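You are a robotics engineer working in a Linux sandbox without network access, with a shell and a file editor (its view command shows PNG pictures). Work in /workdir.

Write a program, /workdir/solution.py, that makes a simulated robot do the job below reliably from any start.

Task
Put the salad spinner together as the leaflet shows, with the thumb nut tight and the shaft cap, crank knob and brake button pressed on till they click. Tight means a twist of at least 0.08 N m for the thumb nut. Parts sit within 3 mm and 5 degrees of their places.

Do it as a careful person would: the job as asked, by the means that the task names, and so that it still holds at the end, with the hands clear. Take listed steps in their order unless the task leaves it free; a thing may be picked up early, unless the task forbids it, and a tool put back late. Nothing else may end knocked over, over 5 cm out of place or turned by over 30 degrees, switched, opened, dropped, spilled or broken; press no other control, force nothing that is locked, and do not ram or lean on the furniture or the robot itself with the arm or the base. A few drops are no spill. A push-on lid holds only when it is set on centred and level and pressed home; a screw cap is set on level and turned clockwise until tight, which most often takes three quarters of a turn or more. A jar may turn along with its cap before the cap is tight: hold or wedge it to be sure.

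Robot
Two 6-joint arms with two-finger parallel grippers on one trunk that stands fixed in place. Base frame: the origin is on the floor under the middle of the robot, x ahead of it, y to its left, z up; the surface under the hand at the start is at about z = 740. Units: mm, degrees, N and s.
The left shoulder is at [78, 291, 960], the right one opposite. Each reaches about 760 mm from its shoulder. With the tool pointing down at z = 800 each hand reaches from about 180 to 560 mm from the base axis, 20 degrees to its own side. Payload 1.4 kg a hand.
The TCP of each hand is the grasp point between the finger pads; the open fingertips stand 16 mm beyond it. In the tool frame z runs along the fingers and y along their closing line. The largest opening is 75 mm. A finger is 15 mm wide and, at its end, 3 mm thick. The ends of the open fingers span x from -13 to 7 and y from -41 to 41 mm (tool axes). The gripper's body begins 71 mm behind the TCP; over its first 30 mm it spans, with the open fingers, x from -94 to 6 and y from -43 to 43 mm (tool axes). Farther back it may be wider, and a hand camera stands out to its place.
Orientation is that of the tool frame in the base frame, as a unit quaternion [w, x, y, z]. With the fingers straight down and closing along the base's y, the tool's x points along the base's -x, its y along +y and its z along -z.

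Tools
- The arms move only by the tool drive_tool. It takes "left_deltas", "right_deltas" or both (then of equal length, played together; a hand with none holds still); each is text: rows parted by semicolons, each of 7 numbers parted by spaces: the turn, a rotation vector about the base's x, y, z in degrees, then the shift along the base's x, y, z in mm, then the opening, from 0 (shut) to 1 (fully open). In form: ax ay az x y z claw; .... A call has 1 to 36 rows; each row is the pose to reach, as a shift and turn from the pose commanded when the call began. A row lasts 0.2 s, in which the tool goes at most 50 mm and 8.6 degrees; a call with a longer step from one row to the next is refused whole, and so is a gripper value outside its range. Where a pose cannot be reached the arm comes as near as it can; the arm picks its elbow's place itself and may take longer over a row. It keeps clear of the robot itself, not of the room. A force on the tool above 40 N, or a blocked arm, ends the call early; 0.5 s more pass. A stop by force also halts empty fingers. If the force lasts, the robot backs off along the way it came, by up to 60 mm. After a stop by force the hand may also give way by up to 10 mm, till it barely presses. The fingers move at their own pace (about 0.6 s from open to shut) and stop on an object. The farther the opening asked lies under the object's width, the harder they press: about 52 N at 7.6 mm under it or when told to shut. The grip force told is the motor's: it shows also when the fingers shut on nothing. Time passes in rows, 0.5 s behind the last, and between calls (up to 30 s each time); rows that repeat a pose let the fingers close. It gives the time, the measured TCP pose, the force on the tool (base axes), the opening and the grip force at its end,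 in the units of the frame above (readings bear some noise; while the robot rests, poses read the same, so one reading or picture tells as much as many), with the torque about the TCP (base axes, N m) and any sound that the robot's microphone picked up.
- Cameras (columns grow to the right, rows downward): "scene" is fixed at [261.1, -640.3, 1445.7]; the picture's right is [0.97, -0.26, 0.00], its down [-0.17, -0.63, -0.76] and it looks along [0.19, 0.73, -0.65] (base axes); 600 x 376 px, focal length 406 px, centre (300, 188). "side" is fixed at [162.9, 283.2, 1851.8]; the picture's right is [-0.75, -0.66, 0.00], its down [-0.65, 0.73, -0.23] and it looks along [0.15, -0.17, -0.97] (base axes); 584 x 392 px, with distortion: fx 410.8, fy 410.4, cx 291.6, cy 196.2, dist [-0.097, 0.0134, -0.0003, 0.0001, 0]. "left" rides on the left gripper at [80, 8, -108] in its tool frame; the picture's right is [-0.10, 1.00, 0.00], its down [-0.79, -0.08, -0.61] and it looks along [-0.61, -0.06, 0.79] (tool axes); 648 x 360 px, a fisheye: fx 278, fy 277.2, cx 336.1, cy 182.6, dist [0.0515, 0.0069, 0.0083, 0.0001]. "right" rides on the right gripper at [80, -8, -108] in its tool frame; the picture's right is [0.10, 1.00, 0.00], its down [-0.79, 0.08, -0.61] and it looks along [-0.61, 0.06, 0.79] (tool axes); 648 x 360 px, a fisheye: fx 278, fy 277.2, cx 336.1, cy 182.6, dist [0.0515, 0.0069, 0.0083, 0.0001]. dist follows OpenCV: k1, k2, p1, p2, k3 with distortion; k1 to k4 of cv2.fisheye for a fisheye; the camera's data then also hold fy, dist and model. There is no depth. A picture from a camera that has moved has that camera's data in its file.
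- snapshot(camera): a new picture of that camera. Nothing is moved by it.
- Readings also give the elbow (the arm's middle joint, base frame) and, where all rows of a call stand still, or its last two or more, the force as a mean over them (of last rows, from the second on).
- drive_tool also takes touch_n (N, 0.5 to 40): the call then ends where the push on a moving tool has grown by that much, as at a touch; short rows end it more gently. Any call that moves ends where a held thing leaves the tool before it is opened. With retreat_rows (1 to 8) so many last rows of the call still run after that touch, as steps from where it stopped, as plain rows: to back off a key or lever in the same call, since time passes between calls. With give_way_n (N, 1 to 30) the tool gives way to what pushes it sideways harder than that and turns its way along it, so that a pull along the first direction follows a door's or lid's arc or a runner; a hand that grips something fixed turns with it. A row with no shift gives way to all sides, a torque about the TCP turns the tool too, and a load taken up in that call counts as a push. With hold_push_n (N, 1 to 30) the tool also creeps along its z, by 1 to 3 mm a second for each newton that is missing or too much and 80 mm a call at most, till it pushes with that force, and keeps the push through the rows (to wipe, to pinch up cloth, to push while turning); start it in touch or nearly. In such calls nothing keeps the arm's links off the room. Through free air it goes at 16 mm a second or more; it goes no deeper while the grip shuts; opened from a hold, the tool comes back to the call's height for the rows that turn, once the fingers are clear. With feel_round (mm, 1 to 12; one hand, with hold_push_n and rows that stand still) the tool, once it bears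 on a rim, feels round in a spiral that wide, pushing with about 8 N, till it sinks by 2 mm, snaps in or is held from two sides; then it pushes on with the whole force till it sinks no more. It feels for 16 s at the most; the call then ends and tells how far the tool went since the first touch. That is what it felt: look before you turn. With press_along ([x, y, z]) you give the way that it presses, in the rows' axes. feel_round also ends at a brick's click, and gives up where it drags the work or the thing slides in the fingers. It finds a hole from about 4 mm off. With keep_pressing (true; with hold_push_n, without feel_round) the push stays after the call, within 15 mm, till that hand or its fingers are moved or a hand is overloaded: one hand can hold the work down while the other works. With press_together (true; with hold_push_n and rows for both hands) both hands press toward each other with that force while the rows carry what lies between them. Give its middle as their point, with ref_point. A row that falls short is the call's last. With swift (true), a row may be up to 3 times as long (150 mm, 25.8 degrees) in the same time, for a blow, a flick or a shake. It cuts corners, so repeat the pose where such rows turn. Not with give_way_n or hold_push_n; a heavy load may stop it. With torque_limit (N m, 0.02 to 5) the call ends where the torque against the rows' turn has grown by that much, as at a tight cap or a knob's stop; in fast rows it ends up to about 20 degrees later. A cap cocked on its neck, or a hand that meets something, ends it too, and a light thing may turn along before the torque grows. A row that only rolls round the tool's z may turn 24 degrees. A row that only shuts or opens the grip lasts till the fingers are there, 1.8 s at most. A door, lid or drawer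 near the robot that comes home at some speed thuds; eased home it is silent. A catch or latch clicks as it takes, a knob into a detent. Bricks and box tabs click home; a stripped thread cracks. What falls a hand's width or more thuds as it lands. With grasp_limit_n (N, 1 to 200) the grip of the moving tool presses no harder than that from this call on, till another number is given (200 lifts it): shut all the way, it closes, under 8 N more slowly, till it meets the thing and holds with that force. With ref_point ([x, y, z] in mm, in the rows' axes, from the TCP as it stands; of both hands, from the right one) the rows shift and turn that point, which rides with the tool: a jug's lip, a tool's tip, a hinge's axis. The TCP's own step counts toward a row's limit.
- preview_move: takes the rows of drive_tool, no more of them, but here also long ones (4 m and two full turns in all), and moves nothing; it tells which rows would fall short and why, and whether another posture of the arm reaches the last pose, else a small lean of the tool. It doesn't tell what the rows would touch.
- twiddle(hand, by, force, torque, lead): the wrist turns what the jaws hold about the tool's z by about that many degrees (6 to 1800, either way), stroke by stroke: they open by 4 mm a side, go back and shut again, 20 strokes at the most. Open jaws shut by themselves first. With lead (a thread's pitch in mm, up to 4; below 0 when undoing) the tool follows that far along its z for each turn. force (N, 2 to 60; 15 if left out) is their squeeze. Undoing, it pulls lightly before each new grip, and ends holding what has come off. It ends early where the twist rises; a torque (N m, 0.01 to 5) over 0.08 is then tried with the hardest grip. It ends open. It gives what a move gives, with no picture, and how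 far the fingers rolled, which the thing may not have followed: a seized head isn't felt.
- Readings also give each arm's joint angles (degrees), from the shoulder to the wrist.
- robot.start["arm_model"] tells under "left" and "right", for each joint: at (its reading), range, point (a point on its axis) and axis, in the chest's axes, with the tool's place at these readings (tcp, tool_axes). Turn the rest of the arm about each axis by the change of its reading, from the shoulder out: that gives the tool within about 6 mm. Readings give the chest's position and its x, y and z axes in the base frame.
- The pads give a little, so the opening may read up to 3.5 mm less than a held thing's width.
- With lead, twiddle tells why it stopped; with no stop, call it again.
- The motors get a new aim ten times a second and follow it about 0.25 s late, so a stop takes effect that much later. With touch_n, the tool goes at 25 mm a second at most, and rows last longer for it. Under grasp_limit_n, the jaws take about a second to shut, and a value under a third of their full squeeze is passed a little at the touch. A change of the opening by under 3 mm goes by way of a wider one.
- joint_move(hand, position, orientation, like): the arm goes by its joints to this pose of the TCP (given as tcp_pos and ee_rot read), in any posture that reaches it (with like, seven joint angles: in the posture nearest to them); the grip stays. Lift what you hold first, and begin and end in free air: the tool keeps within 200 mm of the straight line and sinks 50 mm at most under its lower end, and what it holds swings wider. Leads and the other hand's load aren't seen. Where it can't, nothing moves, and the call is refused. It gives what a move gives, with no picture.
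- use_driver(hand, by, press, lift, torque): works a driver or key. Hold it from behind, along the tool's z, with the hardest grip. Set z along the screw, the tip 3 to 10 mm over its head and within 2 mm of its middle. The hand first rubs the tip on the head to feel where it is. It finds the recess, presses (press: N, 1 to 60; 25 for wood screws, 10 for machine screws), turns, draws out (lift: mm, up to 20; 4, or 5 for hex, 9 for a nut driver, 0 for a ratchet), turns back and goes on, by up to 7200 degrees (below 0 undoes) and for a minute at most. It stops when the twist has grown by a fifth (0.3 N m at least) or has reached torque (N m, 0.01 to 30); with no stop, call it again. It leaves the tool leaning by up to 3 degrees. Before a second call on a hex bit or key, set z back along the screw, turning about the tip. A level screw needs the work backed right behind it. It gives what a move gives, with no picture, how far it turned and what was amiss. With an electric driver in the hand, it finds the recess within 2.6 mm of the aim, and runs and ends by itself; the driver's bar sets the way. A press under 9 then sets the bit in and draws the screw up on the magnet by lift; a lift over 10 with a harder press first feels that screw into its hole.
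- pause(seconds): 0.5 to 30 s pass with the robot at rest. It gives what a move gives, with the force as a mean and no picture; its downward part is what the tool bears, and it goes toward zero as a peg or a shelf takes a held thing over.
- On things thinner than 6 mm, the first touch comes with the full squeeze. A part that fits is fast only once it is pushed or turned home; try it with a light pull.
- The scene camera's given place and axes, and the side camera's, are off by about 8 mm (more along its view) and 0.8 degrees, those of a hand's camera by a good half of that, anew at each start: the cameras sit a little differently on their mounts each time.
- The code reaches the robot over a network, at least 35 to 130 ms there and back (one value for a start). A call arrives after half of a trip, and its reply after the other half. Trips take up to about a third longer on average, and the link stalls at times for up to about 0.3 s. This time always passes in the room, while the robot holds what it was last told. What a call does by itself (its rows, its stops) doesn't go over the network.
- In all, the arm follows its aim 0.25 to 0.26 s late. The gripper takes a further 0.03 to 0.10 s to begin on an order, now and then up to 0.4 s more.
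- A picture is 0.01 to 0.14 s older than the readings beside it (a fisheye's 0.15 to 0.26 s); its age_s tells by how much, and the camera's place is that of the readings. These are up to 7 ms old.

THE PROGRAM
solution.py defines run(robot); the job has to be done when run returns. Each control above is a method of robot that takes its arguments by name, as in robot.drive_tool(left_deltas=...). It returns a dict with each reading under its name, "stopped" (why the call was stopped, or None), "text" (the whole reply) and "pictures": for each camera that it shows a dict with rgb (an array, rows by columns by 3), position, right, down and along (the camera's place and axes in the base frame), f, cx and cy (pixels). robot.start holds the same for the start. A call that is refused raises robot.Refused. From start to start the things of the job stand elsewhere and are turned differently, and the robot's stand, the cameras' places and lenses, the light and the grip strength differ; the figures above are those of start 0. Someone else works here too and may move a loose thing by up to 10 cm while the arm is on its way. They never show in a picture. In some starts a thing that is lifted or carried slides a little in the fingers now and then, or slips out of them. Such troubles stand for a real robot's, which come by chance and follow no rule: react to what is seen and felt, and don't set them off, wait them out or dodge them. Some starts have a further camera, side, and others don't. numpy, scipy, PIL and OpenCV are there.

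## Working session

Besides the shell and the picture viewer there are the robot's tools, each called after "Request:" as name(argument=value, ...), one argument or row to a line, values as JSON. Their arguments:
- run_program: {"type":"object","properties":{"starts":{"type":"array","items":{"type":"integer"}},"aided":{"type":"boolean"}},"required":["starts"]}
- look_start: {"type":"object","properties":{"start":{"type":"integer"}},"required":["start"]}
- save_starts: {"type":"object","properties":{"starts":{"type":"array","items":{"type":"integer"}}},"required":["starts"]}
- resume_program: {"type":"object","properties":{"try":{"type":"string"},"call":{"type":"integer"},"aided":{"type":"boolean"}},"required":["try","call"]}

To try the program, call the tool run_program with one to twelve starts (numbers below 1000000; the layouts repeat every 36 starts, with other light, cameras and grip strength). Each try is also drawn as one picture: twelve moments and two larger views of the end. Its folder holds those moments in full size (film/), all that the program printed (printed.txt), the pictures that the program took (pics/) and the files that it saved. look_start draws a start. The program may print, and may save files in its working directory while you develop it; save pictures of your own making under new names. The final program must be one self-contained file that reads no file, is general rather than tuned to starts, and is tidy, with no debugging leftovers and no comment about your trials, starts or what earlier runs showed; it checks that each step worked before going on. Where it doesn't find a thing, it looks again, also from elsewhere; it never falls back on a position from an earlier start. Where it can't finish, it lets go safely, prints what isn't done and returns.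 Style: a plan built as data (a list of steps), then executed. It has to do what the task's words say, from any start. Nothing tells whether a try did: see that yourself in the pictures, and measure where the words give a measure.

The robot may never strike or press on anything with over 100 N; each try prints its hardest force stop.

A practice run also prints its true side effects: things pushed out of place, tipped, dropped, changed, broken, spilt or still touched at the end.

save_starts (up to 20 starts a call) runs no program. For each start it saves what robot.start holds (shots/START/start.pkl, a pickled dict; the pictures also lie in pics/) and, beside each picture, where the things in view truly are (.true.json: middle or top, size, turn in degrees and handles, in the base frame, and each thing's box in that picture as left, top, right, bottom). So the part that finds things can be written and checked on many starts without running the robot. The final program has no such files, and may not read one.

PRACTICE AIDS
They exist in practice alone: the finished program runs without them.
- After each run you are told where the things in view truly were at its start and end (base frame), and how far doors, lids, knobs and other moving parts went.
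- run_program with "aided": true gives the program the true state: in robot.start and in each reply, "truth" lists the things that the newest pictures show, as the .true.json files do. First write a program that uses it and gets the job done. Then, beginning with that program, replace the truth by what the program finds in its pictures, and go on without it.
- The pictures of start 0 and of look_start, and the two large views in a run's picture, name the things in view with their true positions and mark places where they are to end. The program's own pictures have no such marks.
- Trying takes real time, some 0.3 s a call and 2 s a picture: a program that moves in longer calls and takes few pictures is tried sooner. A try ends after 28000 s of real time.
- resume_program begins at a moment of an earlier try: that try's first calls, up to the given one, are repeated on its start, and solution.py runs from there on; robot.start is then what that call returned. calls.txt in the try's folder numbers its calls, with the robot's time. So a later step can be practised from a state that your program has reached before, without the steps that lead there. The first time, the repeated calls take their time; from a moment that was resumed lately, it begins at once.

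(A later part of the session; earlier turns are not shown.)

```bash
cd /workdir && wc -l src/*.py && cat mk.sh
```

```text
    78 src/base0.py
    11 src/cal0.py
   117 src/dev.py
    31 src/e1.py
    20 src/e10.py
    21 src/e11.py
    25 src/e12.py
    22 src/e13.py
    40 src/e14.py
    34 src/e2.py
    30 src/e3.py
    79 src/e4.py
    19 src/e5.py
    21 src/e6.py
    14 src/e7.py
    16 src/e8.py
    24 src/e9.py
   182 src/p1_geom.py
   202 src/p2_shapes.py
   302 src/p3_vision.py
   311 src/p4_world.py
   158 src/p5_arms.py
   286 src/p6_plan.py
   514 src/p7_task.py
    33 src/vis0.py
  2590 total
#!/bin/bash
# ./mk.sh final | ./mk.sh "python lines"
cd /workdir
if [ "$1" = final ]; then cat src/p*.py > solution.py; else cat src/p*.py src/dev.py > solution.py; echo "$1" >> solution.py; fi
python3 -m py_compile solution.py && wc -l solution.py
```

```bash
cd /workdir && cat src/p1*.py src/p2*.py
```

```text
"""Puts the salad spinner together with two arms and their hand cameras.

The parts are known by their shapes. Their places, and the errors of the arms' readings, are
estimated together from the outlines in the pictures. Units: mm, degrees, N.
"""
import math
from dataclasses import dataclass, field
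from itertools import combinations, product

import cv2
import numpy as np
from scipy.spatial import ConvexHull
from scipy.spatial.transform import Rotation

X, Y, Z = np.eye(3)
TABLE_TOP, BOARD_TOP = 740., 752.


class Trouble(Exception):
    """A step did not work out; it may be tried again."""


# ---------------------------------------------------------------- geometry

def norm(v):
    return np.linalg.norm(v, axis=-1)


def unit(v):
    return v / (norm(v)[..., None] + 1e-12)


def turn(vector):
    vector = np.array(vector, float)
    return Rotation.from_rotvec(vector.reshape(-1, 3), degrees=True).as_matrix().reshape(vector.shape + (3,))


def turn_of(matrix):
    return Rotation.from_matrix(matrix).as_rotvec(degrees=True)


def about(axis, degrees):
    return turn(np.asarray(degrees, float)[..., None] * axis)


def pose(place=(0, 0, 0), axes=np.eye(3)):
    place = np.asarray(place, float)
    result = np.zeros(np.broadcast_shapes(place.shape[:-1], axes.shape[:-2]) + (4, 4))
    result[..., :3, :3], result[..., :3, 3], result[..., 3, 3] = axes, place, 1
    return result


def inverse(frame):
    return np.linalg.inv(frame)


def carry(frame, points):
    return np.asarray(points, float) @ np.swapaxes(frame[..., :3, :3], -1, -2) + (
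        frame[:3, 3] if frame.ndim == 2 else frame[..., None, :3, 3])


def shifted(frame, by):
    return pose(by) @ frame


def spun(frame, centre, rotation):
    return pose(centre - rotation @ centre, rotation) @ frame


def tilt_of(axis):
    return np.degrees(np.arccos(np.clip(axis[..., 2], -1, 1)))


def heading(vector):
    return np.degrees(np.arctan2(vector[..., 1], vector[..., 0]))


def wrapped(degrees, period=360):
    return (degrees + period / 2) % period - period / 2


def between(one, other):
    """The shortest turn from one direction to another."""
    hinge = np.cross(one, other)
    return about(unit(hinge), np.degrees(np.arctan2(norm(hinge), one @ other)))


def tool_axes(yaw, pitch):
    """Fingers down, then swung forward by pitch about their closing line, then turned by yaw."""
    return about(Z, yaw) @ about(-Y, pitch) @ np.diag([-1., 1, -1])


def ring(radius, count, height=0., phase=0.):
    angle = (np.arange(count) + phase) * 2 * np.pi / count
    return np.c_[radius * np.cos(angle), radius * np.sin(angle), np.full(count, float(height))]


def grid(*ranges):
    return np.stack(np.meshgrid(*ranges, indexing='ij'), -1).reshape(-1, len(ranges)).astype(float)


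def motions(frame):
    """Twists (shift, turn about the origin) for a mm along and a degree about each axis."""
    axes = frame[:3, :3]
    spin = axes * math.radians(1)
    return np.block([[axes, np.cross(frame[:3, 3], spin.T).T], [np.zeros((3, 3)), spin]])


class Chain:
    """An arm's kinematics: a base joint, three parallel joints and a two-joint wrist."""
    USED = [0, 1, 3, 4, 5, 6]
    REST = np.array([0., 0, 90, 90, 90, 0])
    IDEAL = np.array([Z, Y, Y, Y, X, Z])

    def __init__(self, model, chest):
        self.limits = np.array(model['range'], float)[self.USED]
        at = np.array(model['at'])[self.USED]
        moved, points, axes = np.eye(4), [], []
        for joint, change in zip(self.USED, self.REST - at):
            point, axis = np.add(model['point'][joint], chest), unit(np.array(model['axis'][joint]))
            points.append(carry(moved, point))
            axes.append(moved[:3, :3] @ axis)
            moved = moved @ spun(np.eye(4), point, about(axis, change))
        self.signs = np.sign((np.array(axes) * self.IDEAL).sum(1))
        self.points = np.array(points)
        self.points[:, 1] = self.points[0, 1]
        self.points[4:, 0], self.points[4:, 2] = points[5][0], points[4][2]
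        self.home = pose(carry(moved, np.add(model['tcp'], chest)), tool_axes(0, 0))
        self.base = self.points[0] * [1, 1, 0]

    def links(self, joints):
        """A point on each joint's axis, the axes and the tool's pose."""
        points, axes, moved = [], [], np.eye(4)
        for i, (point, axis) in enumerate(zip(self.points, self.IDEAL * self.signs[:, None])):
            rotation = about(axis, joints[..., i] - self.REST[i])
            moved = moved @ pose(point - rotation @ point, rotation)
            points.append(moved[..., :3, :3] @ point + moved[..., :3, 3])
            axes.append(moved[..., :3, :3] @ axis)
        return np.stack(points, -2), np.stack(axes, -2), moved @ self.home

    def tool(self, joints):
        return self.links(joints)[2]

    def twists(self, joints):
        """The tool's twist for a degree of each joint."""
        points, axes, _ = self.links(joints)
        return np.c_[np.cross(points, axes), axes].T * math.radians(1)

    def joints(self, tool):
        """Joint angles for tool poses; out of reach, the elbow comes out as zero or less."""
        moved = tool @ inverse(self.home)
        centre = moved[..., :3, :3] @ self.points[5] + moved[..., :3, 3] - self.base
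        swing = heading(centre)
        wrist = about(Z, -swing) @ moved[..., :3, :3]
        pitch = np.arctan2(wrist[..., 0, 2], wrist[..., 2, 2])
        flat = (self.points - self.base) @ [1j, 0, 1]
        upper, fore = flat[2] - flat[1], flat[3] - flat[2]
        goal = (1j * norm(centre[..., :2]) + centre[..., 2]
                - (flat[5] - flat[3]) * np.exp(1j * pitch) - flat[1])
        cosine = (abs(goal) ** 2 - abs(upper) ** 2 - abs(fore) ** 2) / (2 * abs(upper * fore))
        elbow = np.arccos(np.clip(cosine, -1, 1)) - np.angle(fore / upper)
        shoulder = np.angle(goal / (upper + fore * np.exp(1j * elbow)))
        angles = np.degrees([np.radians(swing), shoulder, elbow, pitch - shoulder - elbow,
                             np.arcsin(np.clip(-wrist[..., 1, 2], -1, 1)),
                             np.arctan2(wrist[..., 1, 0], wrist[..., 1, 1])])
        result = np.moveaxis(angles, 0, -1) * self.signs + self.REST
        result[..., 2] = np.where(cosine < 1, result[..., 2], -1)
        return result

    def margin(self, joints):
        """Degrees left to the nearest joint limit or to a stretched elbow."""
        room = np.minimum(joints - self.limits[:, 0], self.limits[:, 1] - joints).min(-1)
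        return np.minimum(room, joints[..., 2] - 22)

    def weight_torques(self, joints):
        points, axes, tool = self.links(joints)
        masses = [(1, 1.4, points[..., 1:3, :].mean(-2, keepdims=True)), (3, .5, points[..., 4:5, :]),
                  (2, 1., points[..., 2:4, :].mean(-2, keepdims=True)), (5, .9, carry(tool, [[-30, 0, -95]]))]
        return sum((np.arange(6) <= last) * mass * -9.81e-3 * np.cross(axes, centre - points)[..., 2]
                   for last, mass, centre in masses)


# ---------------------------------------------------------------- shapes

@dataclass
class Solid:
    """A convex piece. Each edge sample holds its place, its tangent and its two faces' normals."""
    colour: str
    corners: np.ndarray
    planes: np.ndarray
    edges: np.ndarray
    opaque: bool = True

    def gap(self, points):
        return (points @ self.planes[:, :3].T + self.planes[:, 3]).max(-1)

    def skin(self):
        return np.r_[self.corners, self.edges[:, 0]]


@dataclass
class Tube:
    """A cone, or with a thin wall the side of a cup."""
    radii: tuple
    heights: tuple
    wall: float = 1e3
    at: tuple = (0, 0)

    def gap(self, points):
        z = points[..., 2]
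        off = norm(points[..., :2] - self.at) - np.interp(z, self.heights, self.radii)
        return np.maximum.reduce([off, -off - self.wall, z - self.heights[1], self.heights[0] - z])

    def skin(self):
        inner = [(r, self.heights[0]) for r in np.arange(self.radii[0] - 20, max(0, self.radii[0] - self.wall), -20)]
        return np.concatenate([ring(r, int(8 + r / 3), z) for r, z in [*zip(self.radii, self.heights), *inner]]
                              ) + [*self.at, 0]


def rod(radius, low, high, at=(0, 0)):
    return Tube((radius, radius), (low, high), at=at)


def samples(points, tangents, one, other):
    return np.stack(np.broadcast_arrays(points, tangents, one, other), -2).reshape(-1, 4, 3)


def drum(colour, radius, low, high, top=None, at=(0, 0), opaque=True):
    top = radius if top is None else top
    count, shift = int(np.clip(top * 2.4, 12, 96)), np.r_[at, 0]
    slope = Z * (radius - top) / (high - low)
    out = ring(1, count)
    edges = [samples(out * r + Z * z + shift, np.cross(Z, out), unit(out + slope), face)
             for r, z, face in ((radius, low, -Z), (top, high, Z))]
    out, rungs = ring(1, 36), int(np.clip((high - low) / 3, 0, 8))
    for part in (np.arange(rungs) + .5) / max(rungs, 1):
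        points = out * (radius + (top - radius) * part) + Z * (low + (high - low) * part) + shift
        edges.append(samples(points, unit(Z * (high - low) + out * (top - radius)),
                             unit(ring(1, 36, phase=.5) + slope), unit(ring(1, 36, phase=-.5) + slope)))
    out = ring(1, min(count, 48))
    corners = np.r_[out * radius + Z * low, out * top + Z * high] + shift
    sides = unit(out + slope)
    planes = np.r_[np.c_[sides, -(sides * corners[:len(out)]).sum(1)], [[0, 0, -1, low], [0, 0, 1, -high]]]
    return Solid(colour, corners, planes, np.concatenate(edges), opaque)


def prism(colour, corners, spacing=4., opaque=True):
    corners = np.array(corners, float)
    planes = np.unique(ConvexHull(corners).equations.round(5), axis=0)
    touching = abs(corners @ planes[:, :3].T + planes[:, 3]) < 1e-2
    edges = []
    for a, b in combinations(range(len(planes)), 2):
        ends = corners[touching[:, a] & touching[:, b]]
        if len(ends) == 2:
            count = round(norm(ends[1] - ends[0]) / spacing)
            points = ends[0] + np.outer((np.arange(count) + .5) / max(count, 1), ends[1] - ends[0])
            edges.append(samples(points, unit(ends[1] - ends[0]), planes[a, :3], planes[b, :3]))
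    return Solid(colour, corners, planes, np.concatenate(edges), opaque)


def block(colour, xs, ys, zs, spacing=4., opaque=True):
    return prism(colour, list(product(xs, ys, zs)), spacing, opaque)


def teeth(count, root, tip, half_width, low, high):
    tooth = [(r, side * w, z) for r, w, zs in ((root - .5, half_width, (low, high)), (tip, .55, (low + 1.5, high - 1.5)))
             for side in (1, -1) for z in zs]
    return [prism('red', tooth @ about(Z, 360 * (i + .5) / count).T, 6.) for i in range(count)]


def handle():
    def level(height, inset):
        return [(HANDLE[0] + way * (4 + x), side * (29.2 + y), height) for way, side in product((1, -1), repeat=2)
                for x, y, _ in ring(4 - inset, 8)[:3]]
    return prism('green', level(11, 0) + level(32.8, 0) + level(35.3, 2.5), 3.)


def mark(colour, points, tangents, facing=Z):
    """A flat contour with the named colour on its left; it hides nothing."""
    return colour, samples(points, tangents, facing, np.cross(tangents, facing))


def round_mark(colour, radius, height, count, inside=1, facing=Z):
    out = ring(1, count)
    return mark(colour, out * radius + Z * height, np.cross(facing, out) * inside, facing)


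def straight_mark(colour, start, end, count):
    start, end = np.array(start, float), np.array(end, float)
    return mark(colour, start + np.outer((np.arange(count) + .5) / count, end - start), unit(end - start))


class Shape:
    def __init__(self, solids, marks=(), period=0., creased=False):
        self.solids, self.period = solids, period
        self.corners = np.concatenate([s.corners for s in solids])
        self.height = self.corners[:, 2].max()
        self.radius = norm(self.corners[:, :2]).max()
        self.middle = (self.corners.min(0) + self.corners.max(0)) / 2
        self.extent = norm(self.corners - self.middle).max()
        outlines = [(s.colour, s.edges) for s in solids if s.colour not in ('', 'plain')]
        contours = outlines + list(marks)
        self.edges = np.concatenate([np.zeros((0, 4, 3))] + [e for _, e in contours])
        self.colours = np.array([c for c, e in contours for _ in e], dtype='U8')
        self.is_mark = np.arange(len(self.edges)) >= sum(len(edges) for _, edges in outlines)
        self.is_crease = creased & ~self.is_mark & (abs((self.edges[:, 2] * self.edges[:, 3]).sum(1)) < .3)
        self.planes = np.concatenate([s.planes for s in solids])
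        self.starts = np.cumsum([0] + [len(s.planes) for s in solids[:-1]])
        self.opaque = np.array([s.opaque for s in solids])
        self.solid_colours = np.array([s.colour for s in solids], dtype='U8')

    def hit(self, origin, rays):
        """Depth and colour of the first opaque solid on each ray."""
        rate, room = rays @ self.planes[:, :3].T + 1e-12, -(self.planes[:, :3] @ origin + self.planes[:, 3])
        depth = room / rate
        enter = np.maximum.reduceat(np.where(rate < 0, depth, -np.inf), self.starts, axis=1)
        leave = np.minimum.reduceat(np.where(rate > 0, depth, np.inf), self.starts, axis=1)
        enter[(enter >= leave) | (enter <= 0) | ~self.opaque] = np.inf
        return enter.min(1), self.solid_colours[enter.argmin(1)]


STUD, PEG, HANDLE, CRANK_PIN = (46.3, 0.), (0., -60.), (-45.9, 0.), (25., 0.)
BOARD_FRONT, BOARD_BACK, BOARD_SIDE, TABLE_FRONT = -164.4, 150., 429.3, -204.2

SHAPES = {
    'board': Shape(
        [block('', (BOARD_FRONT, 165), (-BOARD_SIDE, BOARD_SIDE), (-12, 0), 500.),
         block('', (BOARD_BACK, 165), (-BOARD_SIDE, BOARD_SIDE), (0, 26), 500.)],
        [straight_mark('light', (BOARD_FRONT, BOARD_SIDE, 0), (BOARD_FRONT, -BOARD_SIDE, 0), 70),
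         straight_mark('any', (TABLE_FRONT, BOARD_SIDE, -12), (TABLE_FRONT, -BOARD_SIDE, -12), 50),
         straight_mark('light', (BOARD_FRONT, -BOARD_SIDE, 0), (BOARD_BACK, -BOARD_SIDE, 0), 20),
         straight_mark('light', (BOARD_BACK, BOARD_SIDE, 0), (BOARD_FRONT, BOARD_SIDE, 0), 20)]),
    'bowl': Shape(
        [drum('', 76, 0, 95, top=89, opaque=False), drum('white', 15.8, 7.2, 8.4)],
        [round_mark('tinted', 60.3, .6, 60, inside=-1), round_mark('any', 88.7, 95.4, 72)]),
    'basket': Shape([drum('tinted', 63.6, 0, 70, top=77.2), drum('tinted', 78.2, 70, 75.6, top=79.4)]),
    'disc': Shape([drum('yellow', 78.9, 7, 9.8), drum('', 70, 0, 7), drum('yellow', 6, 10, 21.5),
                   drum('metal', 4.3, 21.5, 32), drum('metal', 3, 32, 42)]),
    'lid': Shape(
        [drum('plain', 93.5, 3, 11.1), handle(), drum('metal', 4, 11.2, 32, at=STUD),
         drum('metal', 2.6, 32, 42.5, at=STUD), drum('metal', 6, 11.2, 18.5, at=PEG)],
        [round_mark('white', 93.5, 11.1, 96), round_mark('any', 6.6, 11.2, 12)], period=360),
    'gear': Shape([drum('red', 9.6, 0, 12)] + teeth(10, 9.6, 14.6, 2.1, 0, 12),
                  [round_mark('crease', radius, height, int(2 * radius), facing=facing)
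                   for radius in (4.4, 9.6) for height, facing in ((0, -Z), (12, Z))], period=36),
    'wheel': Shape([drum('red', 29.6, 0, 11), drum('red', 9, 11, 21), drum('metal', 3, 11, 24, at=CRANK_PIN)]
                   + teeth(26, 29.6, 34.5, 2.1, .5, 10.5),
                   [round_mark('crease', radius, height, int(8 + radius))
                    for radius, height in ((29.7, 11), (9, 21), (4.2, 21))], period=360 / 26),
    'cap': Shape([drum('green', 9.75, .3, 16)], creased=True),
    'nut': Shape([drum('black', 11.75, 0, 16)], creased=True),
    'knob': Shape([drum('pale', 8.5, .4, 32)], [round_mark('white', 8.5, 32, 20)]),
    'button': Shape([drum('orange', 12.75, 0, 12.1), drum('orange', 12.75, 12.1, 14, top=5)], creased=True),
}
TOOTHLESS = {'gear': Shape([drum('red', 13, .5, 11.5)]), 'wheel': Shape([drum('red', 33, 1, 10), drum('red', 9, 10, 21)])}


def finger(side):
    outline = [(6.27, 0, 15), (-5.4, 0, 15), (6.27, 2.72, 15), (-5.4, 2.72, 15),
               (6.27, 0, -11), (-27.6, 0, -11), (6.27, 7.3, -11), (-20, 7.3, -11)]
    root = outline[4:] + [(6.27, 0, -71), (-79, 0, -71), (6.27, 24, -52), (6.27, 24, -71), (-60, 20, -71)]
    return Shape([prism('black', np.multiply(outline, (1, side, 1)), 2.5),
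                  prism('', np.multiply(root, (1, side, 1)), 50.)])


FINGERS = {1: finger(1), -1: finger(-1)}
PALM = Shape([block('', (-94, 7), (-45, 45), (-105, -68), 25.), block('', (-25, 8), (-62, 62), (-82, -64), 25.),
              block('', (-76, -12), (-32, 32), (-190, -105), 45.), block('', (-12, 70), (-8, 8), (-124, -108), 25.),
              block('', (68, 104), (-22, 22), (-134, -98), 20.)])

# The room that each thing takes up. The table and the leaflet behind it go with the board.
BULK = {
    'board': SHAPES['board'].solids + [
        block('', (TABLE_FRONT, 900), (-900, 900), (-50, -12), 5e3),
        prism('', [(x, y, z) for y in (-330, 330) for x, z in ((190, -12), (400, -12), (260, 270), (400, 270))], 5e3)],
    'bowl': [Tube((76, 90), (0, 96), 4), rod(76, 0, 8)],
    'basket': [Tube((63, 80), (0, 76), 5), rod(63, 0, 4), rod(10, 0, 62)],
    'disc': [rod(79, 0, 10), rod(6, 10, 22), rod(4.6, 22, 42)],
    'lid': [rod(94, 0, 11), block('', (-54, -38), (-33, 33), (11, 35), 20.), rod(4, 11, 43, STUD), rod(6, 11, 19, PEG)],
    'wheel': [rod(34.5, 0, 11), rod(9, 11, 21), rod(3, 11, 24, CRANK_PIN)],
    **{name: [rod(SHAPES[name].radius, 0, SHAPES[name].height)] for name in ('gear', 'cap', 'nut', 'knob', 'button')}}
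SKIN = {name: np.concatenate([piece.skin() for piece in pieces]) for name, pieces in BULK.items()}
```

```bash
cd /workdir && cat src/p5*.py src/p6*.py
```

```text
# ---------------------------------------------------------------- the arms

FULL_OPENING = 75.
LAG = np.array([.18, .45, .3, .2, .2, .2])
PRELOAD = np.array([.9, 1.3, 1.3, 1.1, 1., 1.])


class Slip(Trouble):
    """A held part has left the fingers."""


class Arm:
    """One arm. Joint angles are as read; tool poses are true ones, by what the world believes."""

    def __init__(self, robot, world, side, readings):
        self.robot, self.world, self.side, self.readings = robot, world, side, readings
        self.chain = Chain(readings['arm_model'][side], readings['chest position'])
        self.aim, self.opening, self.held, self.held_width = self.read, FULL_OPENING, None, 0.
        self.lead, self.trim = np.zeros(6), np.zeros(6)
        camera = readings['pictures'][side]
        axes = Rotation.from_matrix(np.array([camera['right'], camera['down'], camera['along']]).T).as_matrix()
        self.mount = inverse(self.read) @ pose(camera['position'], axes)

    @property
    def read(self):
        axes = Rotation.from_quat(np.roll(self.readings[self.side + '_ee_rot'], -1)).as_matrix()
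        return pose(self.readings[self.side + '_tcp_pos'], axes)

    @property
    def joints(self):
        return self.chain.joints(self.read)

    @property
    def width(self):
        return self.readings[self.side + '_width']

    @property
    def tool(self):
        return self.tool_at(self.joints)

    def errors(self, joints):
        belief, last = self.world.belief, self.world.stances.get(self.side)
        errors = belief[self.side, 'zero'] + belief[self.side, 'sag'] * self.chain.weight_torques(joints)
        if last is None:
            return errors
        return errors + belief[last.stray] * np.exp(-norm(joints - last.joints) / STRAY_RANGE)[..., None]

    def tool_at(self, joints):
        return shifted(self.chain.tool(joints + self.errors(joints)), self.world.belief[self.side, 'base'])

    def joints_for(self, tool, rough=False):
        true = self.chain.joints(shifted(tool, -self.world.belief[self.side, 'base']))
        guess = true - self.world.belief[self.side, 'zero']
        return guess if rough else true - self.errors(guess)

    def outward(self, place):
        return heading(place - self.chain.base)

    def call(self, control, **arguments):
        try:
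            reply = getattr(self.robot, control)(**arguments)
        except self.robot.Refused as refusal:
            raise Trouble(f'the robot refused a move: {refusal}') from None
        self.readings.update(reply)
        if self.held and self.opening == 0 and self.width < self.held_width - 5:
            self.aim = None
            raise Slip(f'the {self.held} slipped out')
        return reply

    def relax(self):
        """Makes the measured pose the commanded one, which takes the load off."""
        read, self.lead, self.trim = self.read, np.zeros(6), np.zeros(6)
        self.call('joint_move', hand=self.side, position=read[:3, 3].tolist(),
                  orientation=np.roll(Rotation.from_matrix(read[:3, :3]).as_quat(), 1).tolist(),
                  like=list(self.readings[self.side + '_joint angles']))
        self.aim = read

    def drive(self, poses, origin, **options):
        rows = np.c_[turn_of(poses[:, :3, :3] @ origin[:3, :3].T), poses[:, :3, 3] - origin[:3, 3],
                     np.full(len(poses), self.opening / FULL_OPENING)]
        text = ';'.join(' '.join(f'{value:.3f}' for value in row) for row in rows)
        self.aim = None
        return self.call('drive_tool', **{self.side + '_deltas': text}, **options)

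    def rows_along(self, path):
        """Poses to command along a path of joint angles, with the joints' friction made up for."""
        rows = []
        for start, end in zip([self.joints, *path], path):
            tools = self.chain.tool(np.linspace(start, end, 9))
            effort = 8 * max(norm(np.diff(tools[:, :3, 3], axis=0)).max() / 38,
                             norm(turn_of(tools[1:, :3, :3] @ np.swapaxes(tools[:-1, :3, :3], 1, 2))).max() / 7)
            parts = np.linspace(0, 1, 2 if effort <= 1 else math.ceil(1.5 * effort) + 1)[1:]
            parts -= .5 * np.sin(2 * np.pi * parts) / (2 * np.pi)
            self.lead = np.where(abs(end - start) > .15, LAG * np.sign(end - start), self.lead)
            rows += list(start + np.outer(parts, end - start) + self.lead + self.trim)
        return self.chain.tool(np.array(rows))

    def follow(self, path):
        if self.aim is None:
            self.relax()
        poses = self.rows_along([*path, path[-1]])
        for part in np.array_split(poses, math.ceil(len(poses) / 16)):
            reply = self.drive(part, self.aim)
            if reply['stopped'] or 'out of reach' in reply['text']:
                raise Trouble(f'the {self.side} arm did not get through')
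            self.aim = part[-1]

    def glide(self, target, height):
        """Goes straight up or down by a height to the target, as far as the arm reaches."""
        ways = np.linspace(-height, 0, math.ceil(abs(height) / 12) + 1)[1:]
        path = self.joints_for(shifted(target, np.outer(ways, Z)))
        path = path[np.minimum.accumulate(self.chain.margin(path)) > -4]
        if len(path):
            self.follow(path)

    def rise(self, height):
        self.glide(shifted(self.tool, Z * height), height)

    def settle(self, target, tolerance):
        """Comes to the target with every joint moving as it would on the way further down."""
        goal = self.joints_for(target)
        if self.chain.margin(goal) < -4:
            raise Trouble(f'the {self.side} arm does not reach')
        sinking = self.joints_for(shifted(target, -Z)) - goal
        backs = np.where(sinking > -.002, 1, -1) * np.maximum(PRELOAD, np.outer(range(6, 40, 2), abs(sinking)))
        back = backs[np.argmax(self.tool_at(goal - backs)[:, 2, 3] > target[2, 3] + 5)]
        for _ in range(6):
            self.follow(goal - np.outer([1, 1, .7, .45, .25, .1, .02, 0], back))
            miss = (self.tool - target)[:3, 3]
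            if norm(miss[:2]) < tolerance and abs(miss[2]) < 2:
                return
            self.trim += .7 * (goal - self.joints)

    def swing(self, centre, degrees):
        """The joint path that turns the tool about the upright through a point."""
        angles = np.linspace(0, degrees, math.ceil(abs(degrees) / 6) + 1)[1:]
        return self.joints_for(spun(self.tool, centre, about(Z, angles)))

    def press(self, force, rows=10, path=None, **options):
        """Pushes straight down with a force, standing still or along a path."""
        here = self.read
        lower = self.chain.tool(self.joints_for(shifted(self.tool, -5 * Z)))
        if path is None:
            poses = np.array([here] * rows)
        else:
            origin = self.chain.tool(self.joints + self.lead + self.trim)
            poses, here = self.rows_along(path), origin
        return self.drive(poses, here, hold_push_n=force, press_along=unit((lower - self.read)[:3, 3]).tolist(),
                          **options)

    def set_fingers(self, opening, **options):
        if self.aim is None:
            self.relax()
        aim, self.opening = self.aim, min(opening, FULL_OPENING)
        self.drive(aim[None], aim, **options)
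        self.aim = aim


# ---------------------------------------------------------------- planning

TIP = np.array([1.5, 0, 11.5])
PITCHES = np.array([-28, -20, -10, 0, 8, 16, 24, 31, 37, 42, 47.])
FINGER_SKIN = {way: np.r_[shape.corners, shape.solids[0].edges[::2, 0], shape.solids[1].edges[:, 0]]
               for way, shape in FINGERS.items()}
PALM_SKIN = np.concatenate([solid.skin() for solid in PALM.solids])
HAND_BALLS = np.array([[0, 30, -15, 25], [0, -30, -15, 25], [-25, 40, -55, 40], [-25, -40, -55, 40],
                       [-44, 0, -100, 55], [40, 0, -115, 15], [86, 0, -116, 25]], float)
LINK_RADIUS = 45.
EYE = np.array([80., 0, -108])
GRIP_ROOM, RELEASE_ROOM, TURN_ROOM = 20., 13., 11.
STROKE_STEP, THREAD_CAUGHT, THREAD_PITCH = 6., 6.5, 1.
ONE_WAY = ('lid', 'wheel')


@dataclass(frozen=True)
class Site:
    """Where a part is gripped: a point, the width there, the squeeze, and the ways to close on it."""
    point: tuple
    width: float
    force: float
    ways: tuple = tuple(range(0, 360, 15))


SITES = {
    'basket': [Site((0, 0, 42), 20, 40)], 'disc': [Site((0, 0, 18), 12, 40)],
    'lid': [Site((*HANDLE, 20), 16, 50, (90, 270)), Site((*STUD, 20), 8, 50)],
    'wheel': [Site((0, 0, 18), 18, 35)], 'gear': [Site((0, 0, 7.5), 28.5, 20)], 'cap': [Site((0, 0, 8), 20, 40)],
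    'nut': [Site((0, 0, 8.5), 24, 25)], 'knob': [Site((0, 0, 20), 18, 40)], 'button': [Site((0, 0, 7.5), 26, 40)]}


@dataclass
class Move:
    """One way to take a part somewhere: grasp is the tool's pose on the part."""
    cost: float
    arm: Arm
    site: Site
    grasp: np.ndarray
    goal: np.ndarray


def grasp_at(point, ways, pitches):
    return pose(point, tool_axes(ways, pitches)) @ pose(-TIP)


def balls(arm, joints):
    """Balls along the links and round the hand: centres and radii."""
    points, _, tool = arm.chain.links(joints + arm.world.belief[arm.side, 'zero'])
    centres = [points[..., i:i + 1, :] * (1 - part) + points[..., i + 1:i + 2, :] * part
               for i, parts in ((1, (.5, .75, 1)), (2, (.25, .5, .75, 1)), (3, (1,))) for part in parts]
    return (np.concatenate(centres + [carry(tool, HAND_BALLS[:, :3])], -2),
            np.r_[[LINK_RADIUS] * len(centres), HAND_BALLS[:, 3]])


def strain(arm, joints):
    """How awkward postures are; infinite where they cannot be taken."""
    margin = arm.chain.margin(joints)
    cost = (8 * ramp(-margin, -14, -3) ** 2 + ((joints[..., 4] - 90) / 45) ** 2 + (joints[..., 5] / 80) ** 2
            + 3 * ramp(-joints[..., 2], -50, -25) + 6 * ramp(joints[..., 2], 135, 155))
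    return np.where((margin > 3) & (joints[..., 2] < 158), cost, np.inf)


class Room:
    """What one arm has to keep clear of."""

    def __init__(self, arm, other=None, without=(), sweep=()):
        self.arm, world, self.other = arm, arm.world, None
        self.frames = {name: world.frame(name) for name, body in world.bodies.items()
                       if body.carrier not in SIDES and name not in without}
        if other:
            centres, radii = balls(other, np.array([other.joints, *sweep]))
            self.other = centres.reshape(-1, 3), np.tile(radii, len(centres))
            if other.held:
                self.frames[other.held] = other.tool @ world.bodies[other.held].rest

    def gaps(self, points):
        flat = points.reshape(-1, 3)
        gaps = flat[:, 2] - 900 if not self.frames else np.full(len(flat), 90.)
        for name, frame in self.frames.items():
            near = np.flatnonzero(norm(flat - frame[:3, 3]) < SHAPES[name].extent + (1e3 if name == 'board' else 110))
            local = (flat[near] - frame[:3, 3]) @ frame[:3, :3]
            gaps[near] = np.minimum.reduce([gaps[near]] + [piece.gap(local) for piece in BULK[name]])
        return gaps.reshape(points.shape[:-1])

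    def other_gaps(self, points):
        if self.other is None:
            return np.full(points.shape[:-1], 1e3)
        return (norm(points[..., None, :] - self.other[0]) - self.other[1]).min(-1)

    def clearances(self, tools, joints, opening, load=np.zeros((0, 3))):
        """For each pose, the gaps round the hand, its load and the links; fingertips count 4 mm thinner."""
        hand = np.concatenate([skin + Y * way * opening / 2 for way, skin in FINGER_SKIN.items()] + [PALM_SKIN])
        centres, radii = balls(self.arm, joints)
        links = radii == LINK_RADIUS
        return np.concatenate([self.gaps(carry(tools, hand)) + 4 * (hand[:, 2] > 8), self.gaps(carry(tools, load)),
                               self.gaps(centres[..., links, :]) - LINK_RADIUS,
                               self.other_gaps(centres) - radii - 15], -1)

    def crowding(self, tools, opening, lifts=(0,), least=4.5):
        """A cost for standing close to things, at poses and above them; infinite where the hand would touch."""
        cost = np.zeros(len(tools))
        for lift in lifts:
            live = np.flatnonzero(np.isfinite(cost))
            if len(live):
                raised = shifted(tools[live], Z * lift)
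                joints = self.arm.joints_for(raised, rough=True)
                gaps = self.clearances(raised, joints, opening)
                cost[live] += np.where((gaps.min(1) > least) & (self.arm.chain.margin(joints) > 1),
                                       (np.maximum(least + 9 - gaps, 0) ** 2).sum(1) / 400, np.inf)
        return cost

    def climb(self, tool, level):
        """Joint angles from a pose up to a level, drawn in where the arm would not reach straight up."""
        inward = -unit((tool[:3, 3] - self.arm.chain.base) * [1, 1, 0])
        changes = grid(range(0, 100, 8), range(0, 25, 6))
        changes = changes[np.argsort(changes @ [1, 2.5])]
        path = [self.arm.joints_for(tool)]
        for lift in np.linspace(0, level - tool[2, 3], max(0, math.ceil((level - tool[2, 3]) / 28)) + 1)[1:]:
            options = pose(tool[:3, 3] + Z * lift + np.outer(changes[:, 0], inward),
                           about(np.cross(Z, inward), changes[:, 1]) @ tool[:3, :3])
            joints = self.arm.joints_for(options)
            reached = self.arm.chain.margin(joints) > 1
            if reached.any():
                path.append(joints[reached.argmax()])
        return path

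    def route(self, goal, opening, load=np.zeros((0, 3))):
        """A joint path to a pose: up, across and down, as low as leaves room."""
        start, routes = self.arm.tool, []
        for level in range(int(min(start[2, 3], goal[2, 3])), 1060, 30):
            path = self.climb(start, level) + self.climb(goal, level)[::-1]
            joints = np.concatenate([np.linspace(a, b, 2 + int(abs(b - a).max() / 1.5)) for a, b in zip(path, path[1:])])
            tools = self.arm.tool_at(joints)
            gaps = self.clearances(tools, joints, opening, load).min(1)
            gone = np.r_[0, np.cumsum(norm(np.diff(carry(tools, HAND_BALLS[:, :3]), axis=0)).max(1))]
            wanted = np.minimum.reduce([np.full(len(gaps), 25.)] + [
                gap - 2 + .3 * np.maximum(way - 25, 0) for gap, way in ((gaps[0], gone), (gaps[-1], gone[-1] - gone))])
            if (gaps >= wanted).all():
                return path[1:]
            routes.append(((gaps - np.minimum(wanted, 10)).min(), path[1:]))
        spare, path = max(routes, key=lambda route: route[0])
        if spare < -3:
            raise Trouble(f'no free way for the {self.arm.side} arm')
        return path

    def view(self, point, distance, elevation, earlier=()):
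        """The cost and the pose of the best look at a point, from another side than the earlier eyes."""
        ways, pitches, lengths, aside = grid(range(-90, 91, 15), range(-10, 51, 10), distance + np.array([0, 40, 90]),
                                             (-.8, -.4, 0, .4, .8)).T
        lines = unit(Z - .4 * X + np.outer(aside, Y)) * lengths[:, None]
        tools = pose(point, tool_axes(ways + self.arm.outward(point), pitches)) @ pose(-EYE - lines)
        joints, eyes = self.arm.joints_for(tools, rough=True), carry(tools, [EYE])[:, 0]
        cost = (strain(self.arm, joints) + ((90 - tilt_of(unit(eyes - point)) - elevation) / 13) ** 2
                + (lengths - distance) / 20 + 3 * aside ** 2)
        for eye in earlier:
            cost += 10 * ramp(unit(eyes - point) @ unit(eye - point), .55, 1)
        centres, radii = balls(self.arm, joints)
        cost[(self.other_gaps(centres) - radii).min(1) < 35] = np.inf
        best = np.argsort(cost)[:90]
        lines = point + unit(eyes[best] - point)[:, None] * np.arange(30, 170, 7.)[:, None]
        hidden = np.minimum(self.gaps(lines), self.other_gaps(lines) + 10).min(1)
        cost = cost[best] + self.crowding(tools[best], FULL_OPENING, least=20) + 12 * ramp(-hidden, -10, 0)
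        return cost.min(), tools[best[cost.argmin()]]

    def strokes(self, frame, site):
        """The best sweep of the hand round a part, clockwise: its cost and its grasps."""
        ways, sweeps = np.arange(140, -141, -STROKE_STEP) + self.arm.outward(frame[:3, 3]), [(np.inf, None)]
        for pitch in PITCHES[PITCHES >= 0]:
            tools = grasp_at(carry(frame, site.point), ways, pitch)
            cost = strain(self.arm, self.arm.joints_for(tools, rough=True))
            able = np.flatnonzero(np.isfinite(cost))
            cost[able] += self.crowding(tools[able], site.width + TURN_ROOM, (0, THREAD_CAUGHT, 30), least=3.5)
            for first, last in combinations(range(len(ways)), 2):
                if 30 <= (last - first) * STROKE_STEP <= 180:
                    sweeps.append((cost[first:last + 1].mean() + pitch / 15 + 2e3 / (last - first) / STROKE_STEP,
                                   tools[first:last + 1]))
        cost, tools = min(sweeps, key=lambda sweep: sweep[0])
        return cost, None if tools is None else shifted(tools, -frame[:3, 3])

    def grasps(self, name, frame, site, flips):
        """The grasps on a part at a pose that this arm can take: costs, grasps and their pitches."""
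        ways, pitches = grid(site.ways, np.arange(-180, 180, 7.5) if flips else PITCHES).T
        grasps = grasp_at(site.point, ways, pitches)
        tools = frame @ grasps
        slant = tilt_of(-tools[:, :3, 2])
        cost = strain(self.arm, self.arm.joints_for(tools, rough=True)) + (tools[:, 2, 1] / .15) ** 2
        able = np.flatnonzero(np.isfinite(cost) & (slant < 52) & (abs(tools[:, 2, 1]) < .45))
        self.frames[name] = frame
        cost = cost[able] + self.crowding(tools[able], site.width + GRIP_ROOM, (0, 14, 34))
        del self.frames[name]
        order = np.argsort(cost)[:np.isfinite(cost).sum()]
        if name not in ONE_WAY:
            order = order[np.unique(pitches[able][order], return_index=True)[1]]
        return cost[order], grasps[able][order], pitches[able][order]

    def best(self, site, cost, grasps, goals, lifts):
        """The cheapest of the pairs of a grasp and a goal that leaves room for the hand."""
        tools = goals @ grasps
        cost = cost + strain(self.arm, self.arm.joints_for(tools, rough=True))
        order = np.argsort(cost)[:np.isfinite(cost).sum()]
        for some in np.array_split(order[:600], max(1, len(order[:600]) // 60)):
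            total = cost[some] + self.crowding(tools[some], site.width + RELEASE_ROOM, lifts)
            if np.isfinite(total).any():
                pick = some[total.argmin()]
                return Move(total.min(), self.arm, site, grasps[pick], goals[pick])
        return None


def cheapest(moves):
    return min((move for move in moves if move), key=lambda move: move.cost, default=None)


class Planner:
    """Chooses the arm, the grasp and, where one move will not do, a place to set the part down."""

    def __init__(self, arms, name, tried):
        self.name, self.tried, self.world = name, tried, arms[0].world
        self.rooms = [Room(arm, without=[name]) for arm in arms]

    def holds(self, frame, flips=False):
        for room, site in product(self.rooms, SITES[self.name]):
            cost, grasps, pitches = room.grasps(self.name, frame, site, flips)
            for move in self.tried:
                if move.arm is room.arm and move.site == site:
                    cost = cost + 4 * ramp(grasps[:, :3, 2] @ move.grasp[:3, 2], .9, 1)
            if len(cost):
                yield room, site, cost + (site.width < 10) * 2, grasps, pitches

    def direct(self, frame, goals, costs, lift):
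        moves = []
        for room, site, cost, grasps, pitches in self.holds(frame):
            cost = cost + ((pitches - 8) / 22) ** 2
            one, other = grid(range(len(cost)), range(len(goals))).astype(int).T
            moves.append(room.best(site, cost[one] + costs[other], grasps[one], goals[other], (0, lift)))
        return cheapest(moves)

    def free_spots(self, frame, count):
        """Well spread places on the board with room for the part and a hand."""
        room, radius = self.rooms[0], SHAPES[self.name].radius
        low, high = np.array([BOARD_FRONT, -BOARD_SIDE]) + radius + 22, np.array([BOARD_BACK, BOARD_SIDE]) - radius - 22
        spots = carry(room.frames['board'], grid(*(np.arange(a, b, 15) for a, b in zip(low, high)), [0]))
        space = np.min([norm((spots - other[:3, 3])[:, :2]) - SHAPES[name].radius
                        for name, other in room.frames.items() if name != 'board'], axis=0) - radius
        stretch = norm(spots[:, :2] - [[[60, 300]], [[60, -300]]])
        cost = np.where(space > 15, 6 * ramp(-space, -70, -15) + norm(spots - frame[:3, 3]) / 250
                        + (abs(stretch - 420) / 80).min(0) + ramp(stretch.max(0), 500, 650), np.inf)
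        chosen = []
        while len(chosen) < count and np.isfinite(cost.min()):
            chosen.append((cost.min(), spots[cost.argmin()]))
            cost[norm(spots - chosen[-1][1]) < 65] = np.inf
        return chosen

    def set_down(self, holds, spot):
        """The best move to a spot: the part comes to stand there, or else to lie on its side."""
        moves, shape = [], SHAPES[self.name]
        steady = {'knob': 14, 'wheel': 12}.get(self.name, 33 if self.name in TUMBLING else 5)
        for room, site, cost, grasps, pitches in holds:
            one, pitch, way = grid(range(len(cost)), PITCHES, range(-105, 106, 15)).T
            one = one.astype(int)
            tilt = abs(wrapped(pitch - pitches[one]))
            price = cost[one] + ((pitch - 8) / 25) ** 2 + np.where(
                tilt <= steady, 6 * (tilt / steady) ** 2, 40 + ((tilt - 90) / 7) ** 2)
            keep = (tilt <= steady) | ((abs(tilt - 90) < 19) & (self.name in TUMBLING))
            axes = tool_axes(way[keep] + room.arm.outward(spot), pitch[keep]) @ np.swapaxes(
                grasps[one[keep], :3, :3], 1, 2)
            places = spot - axes[:, :, 2] * [1, 1, 0] * shape.height / 2
            places[:, 2] -= (axes[:, 2] @ SKIN[self.name].T).min(1) - 1.5
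            moves.append(room.best(site, price[keep], grasps[one[keep]], pose(places, axes), (0, 30)))
        return cheapest(moves)

    def by_way_of(self, frame, goals, costs, lift):
        """The best first move, where the part has to be set down and taken anew."""
        holds, moves = list(self.holds(frame, self.name in TUMBLING)), []
        for cost, spot in self.free_spots(frame, 7):
            move = self.set_down(holds, spot)
            if move:
                axes = move.goal[:3, :3]
                onward = None
                if tilt_of(axes[:, 2]) < 45:
                    onward = self.direct(pose(spot, between(axes[:, 2], Z) @ axes), goals, costs, lift)
                move.cost += cost + (onward.cost if onward else 40)
                moves.append(move)
        return cheapest(moves)
```

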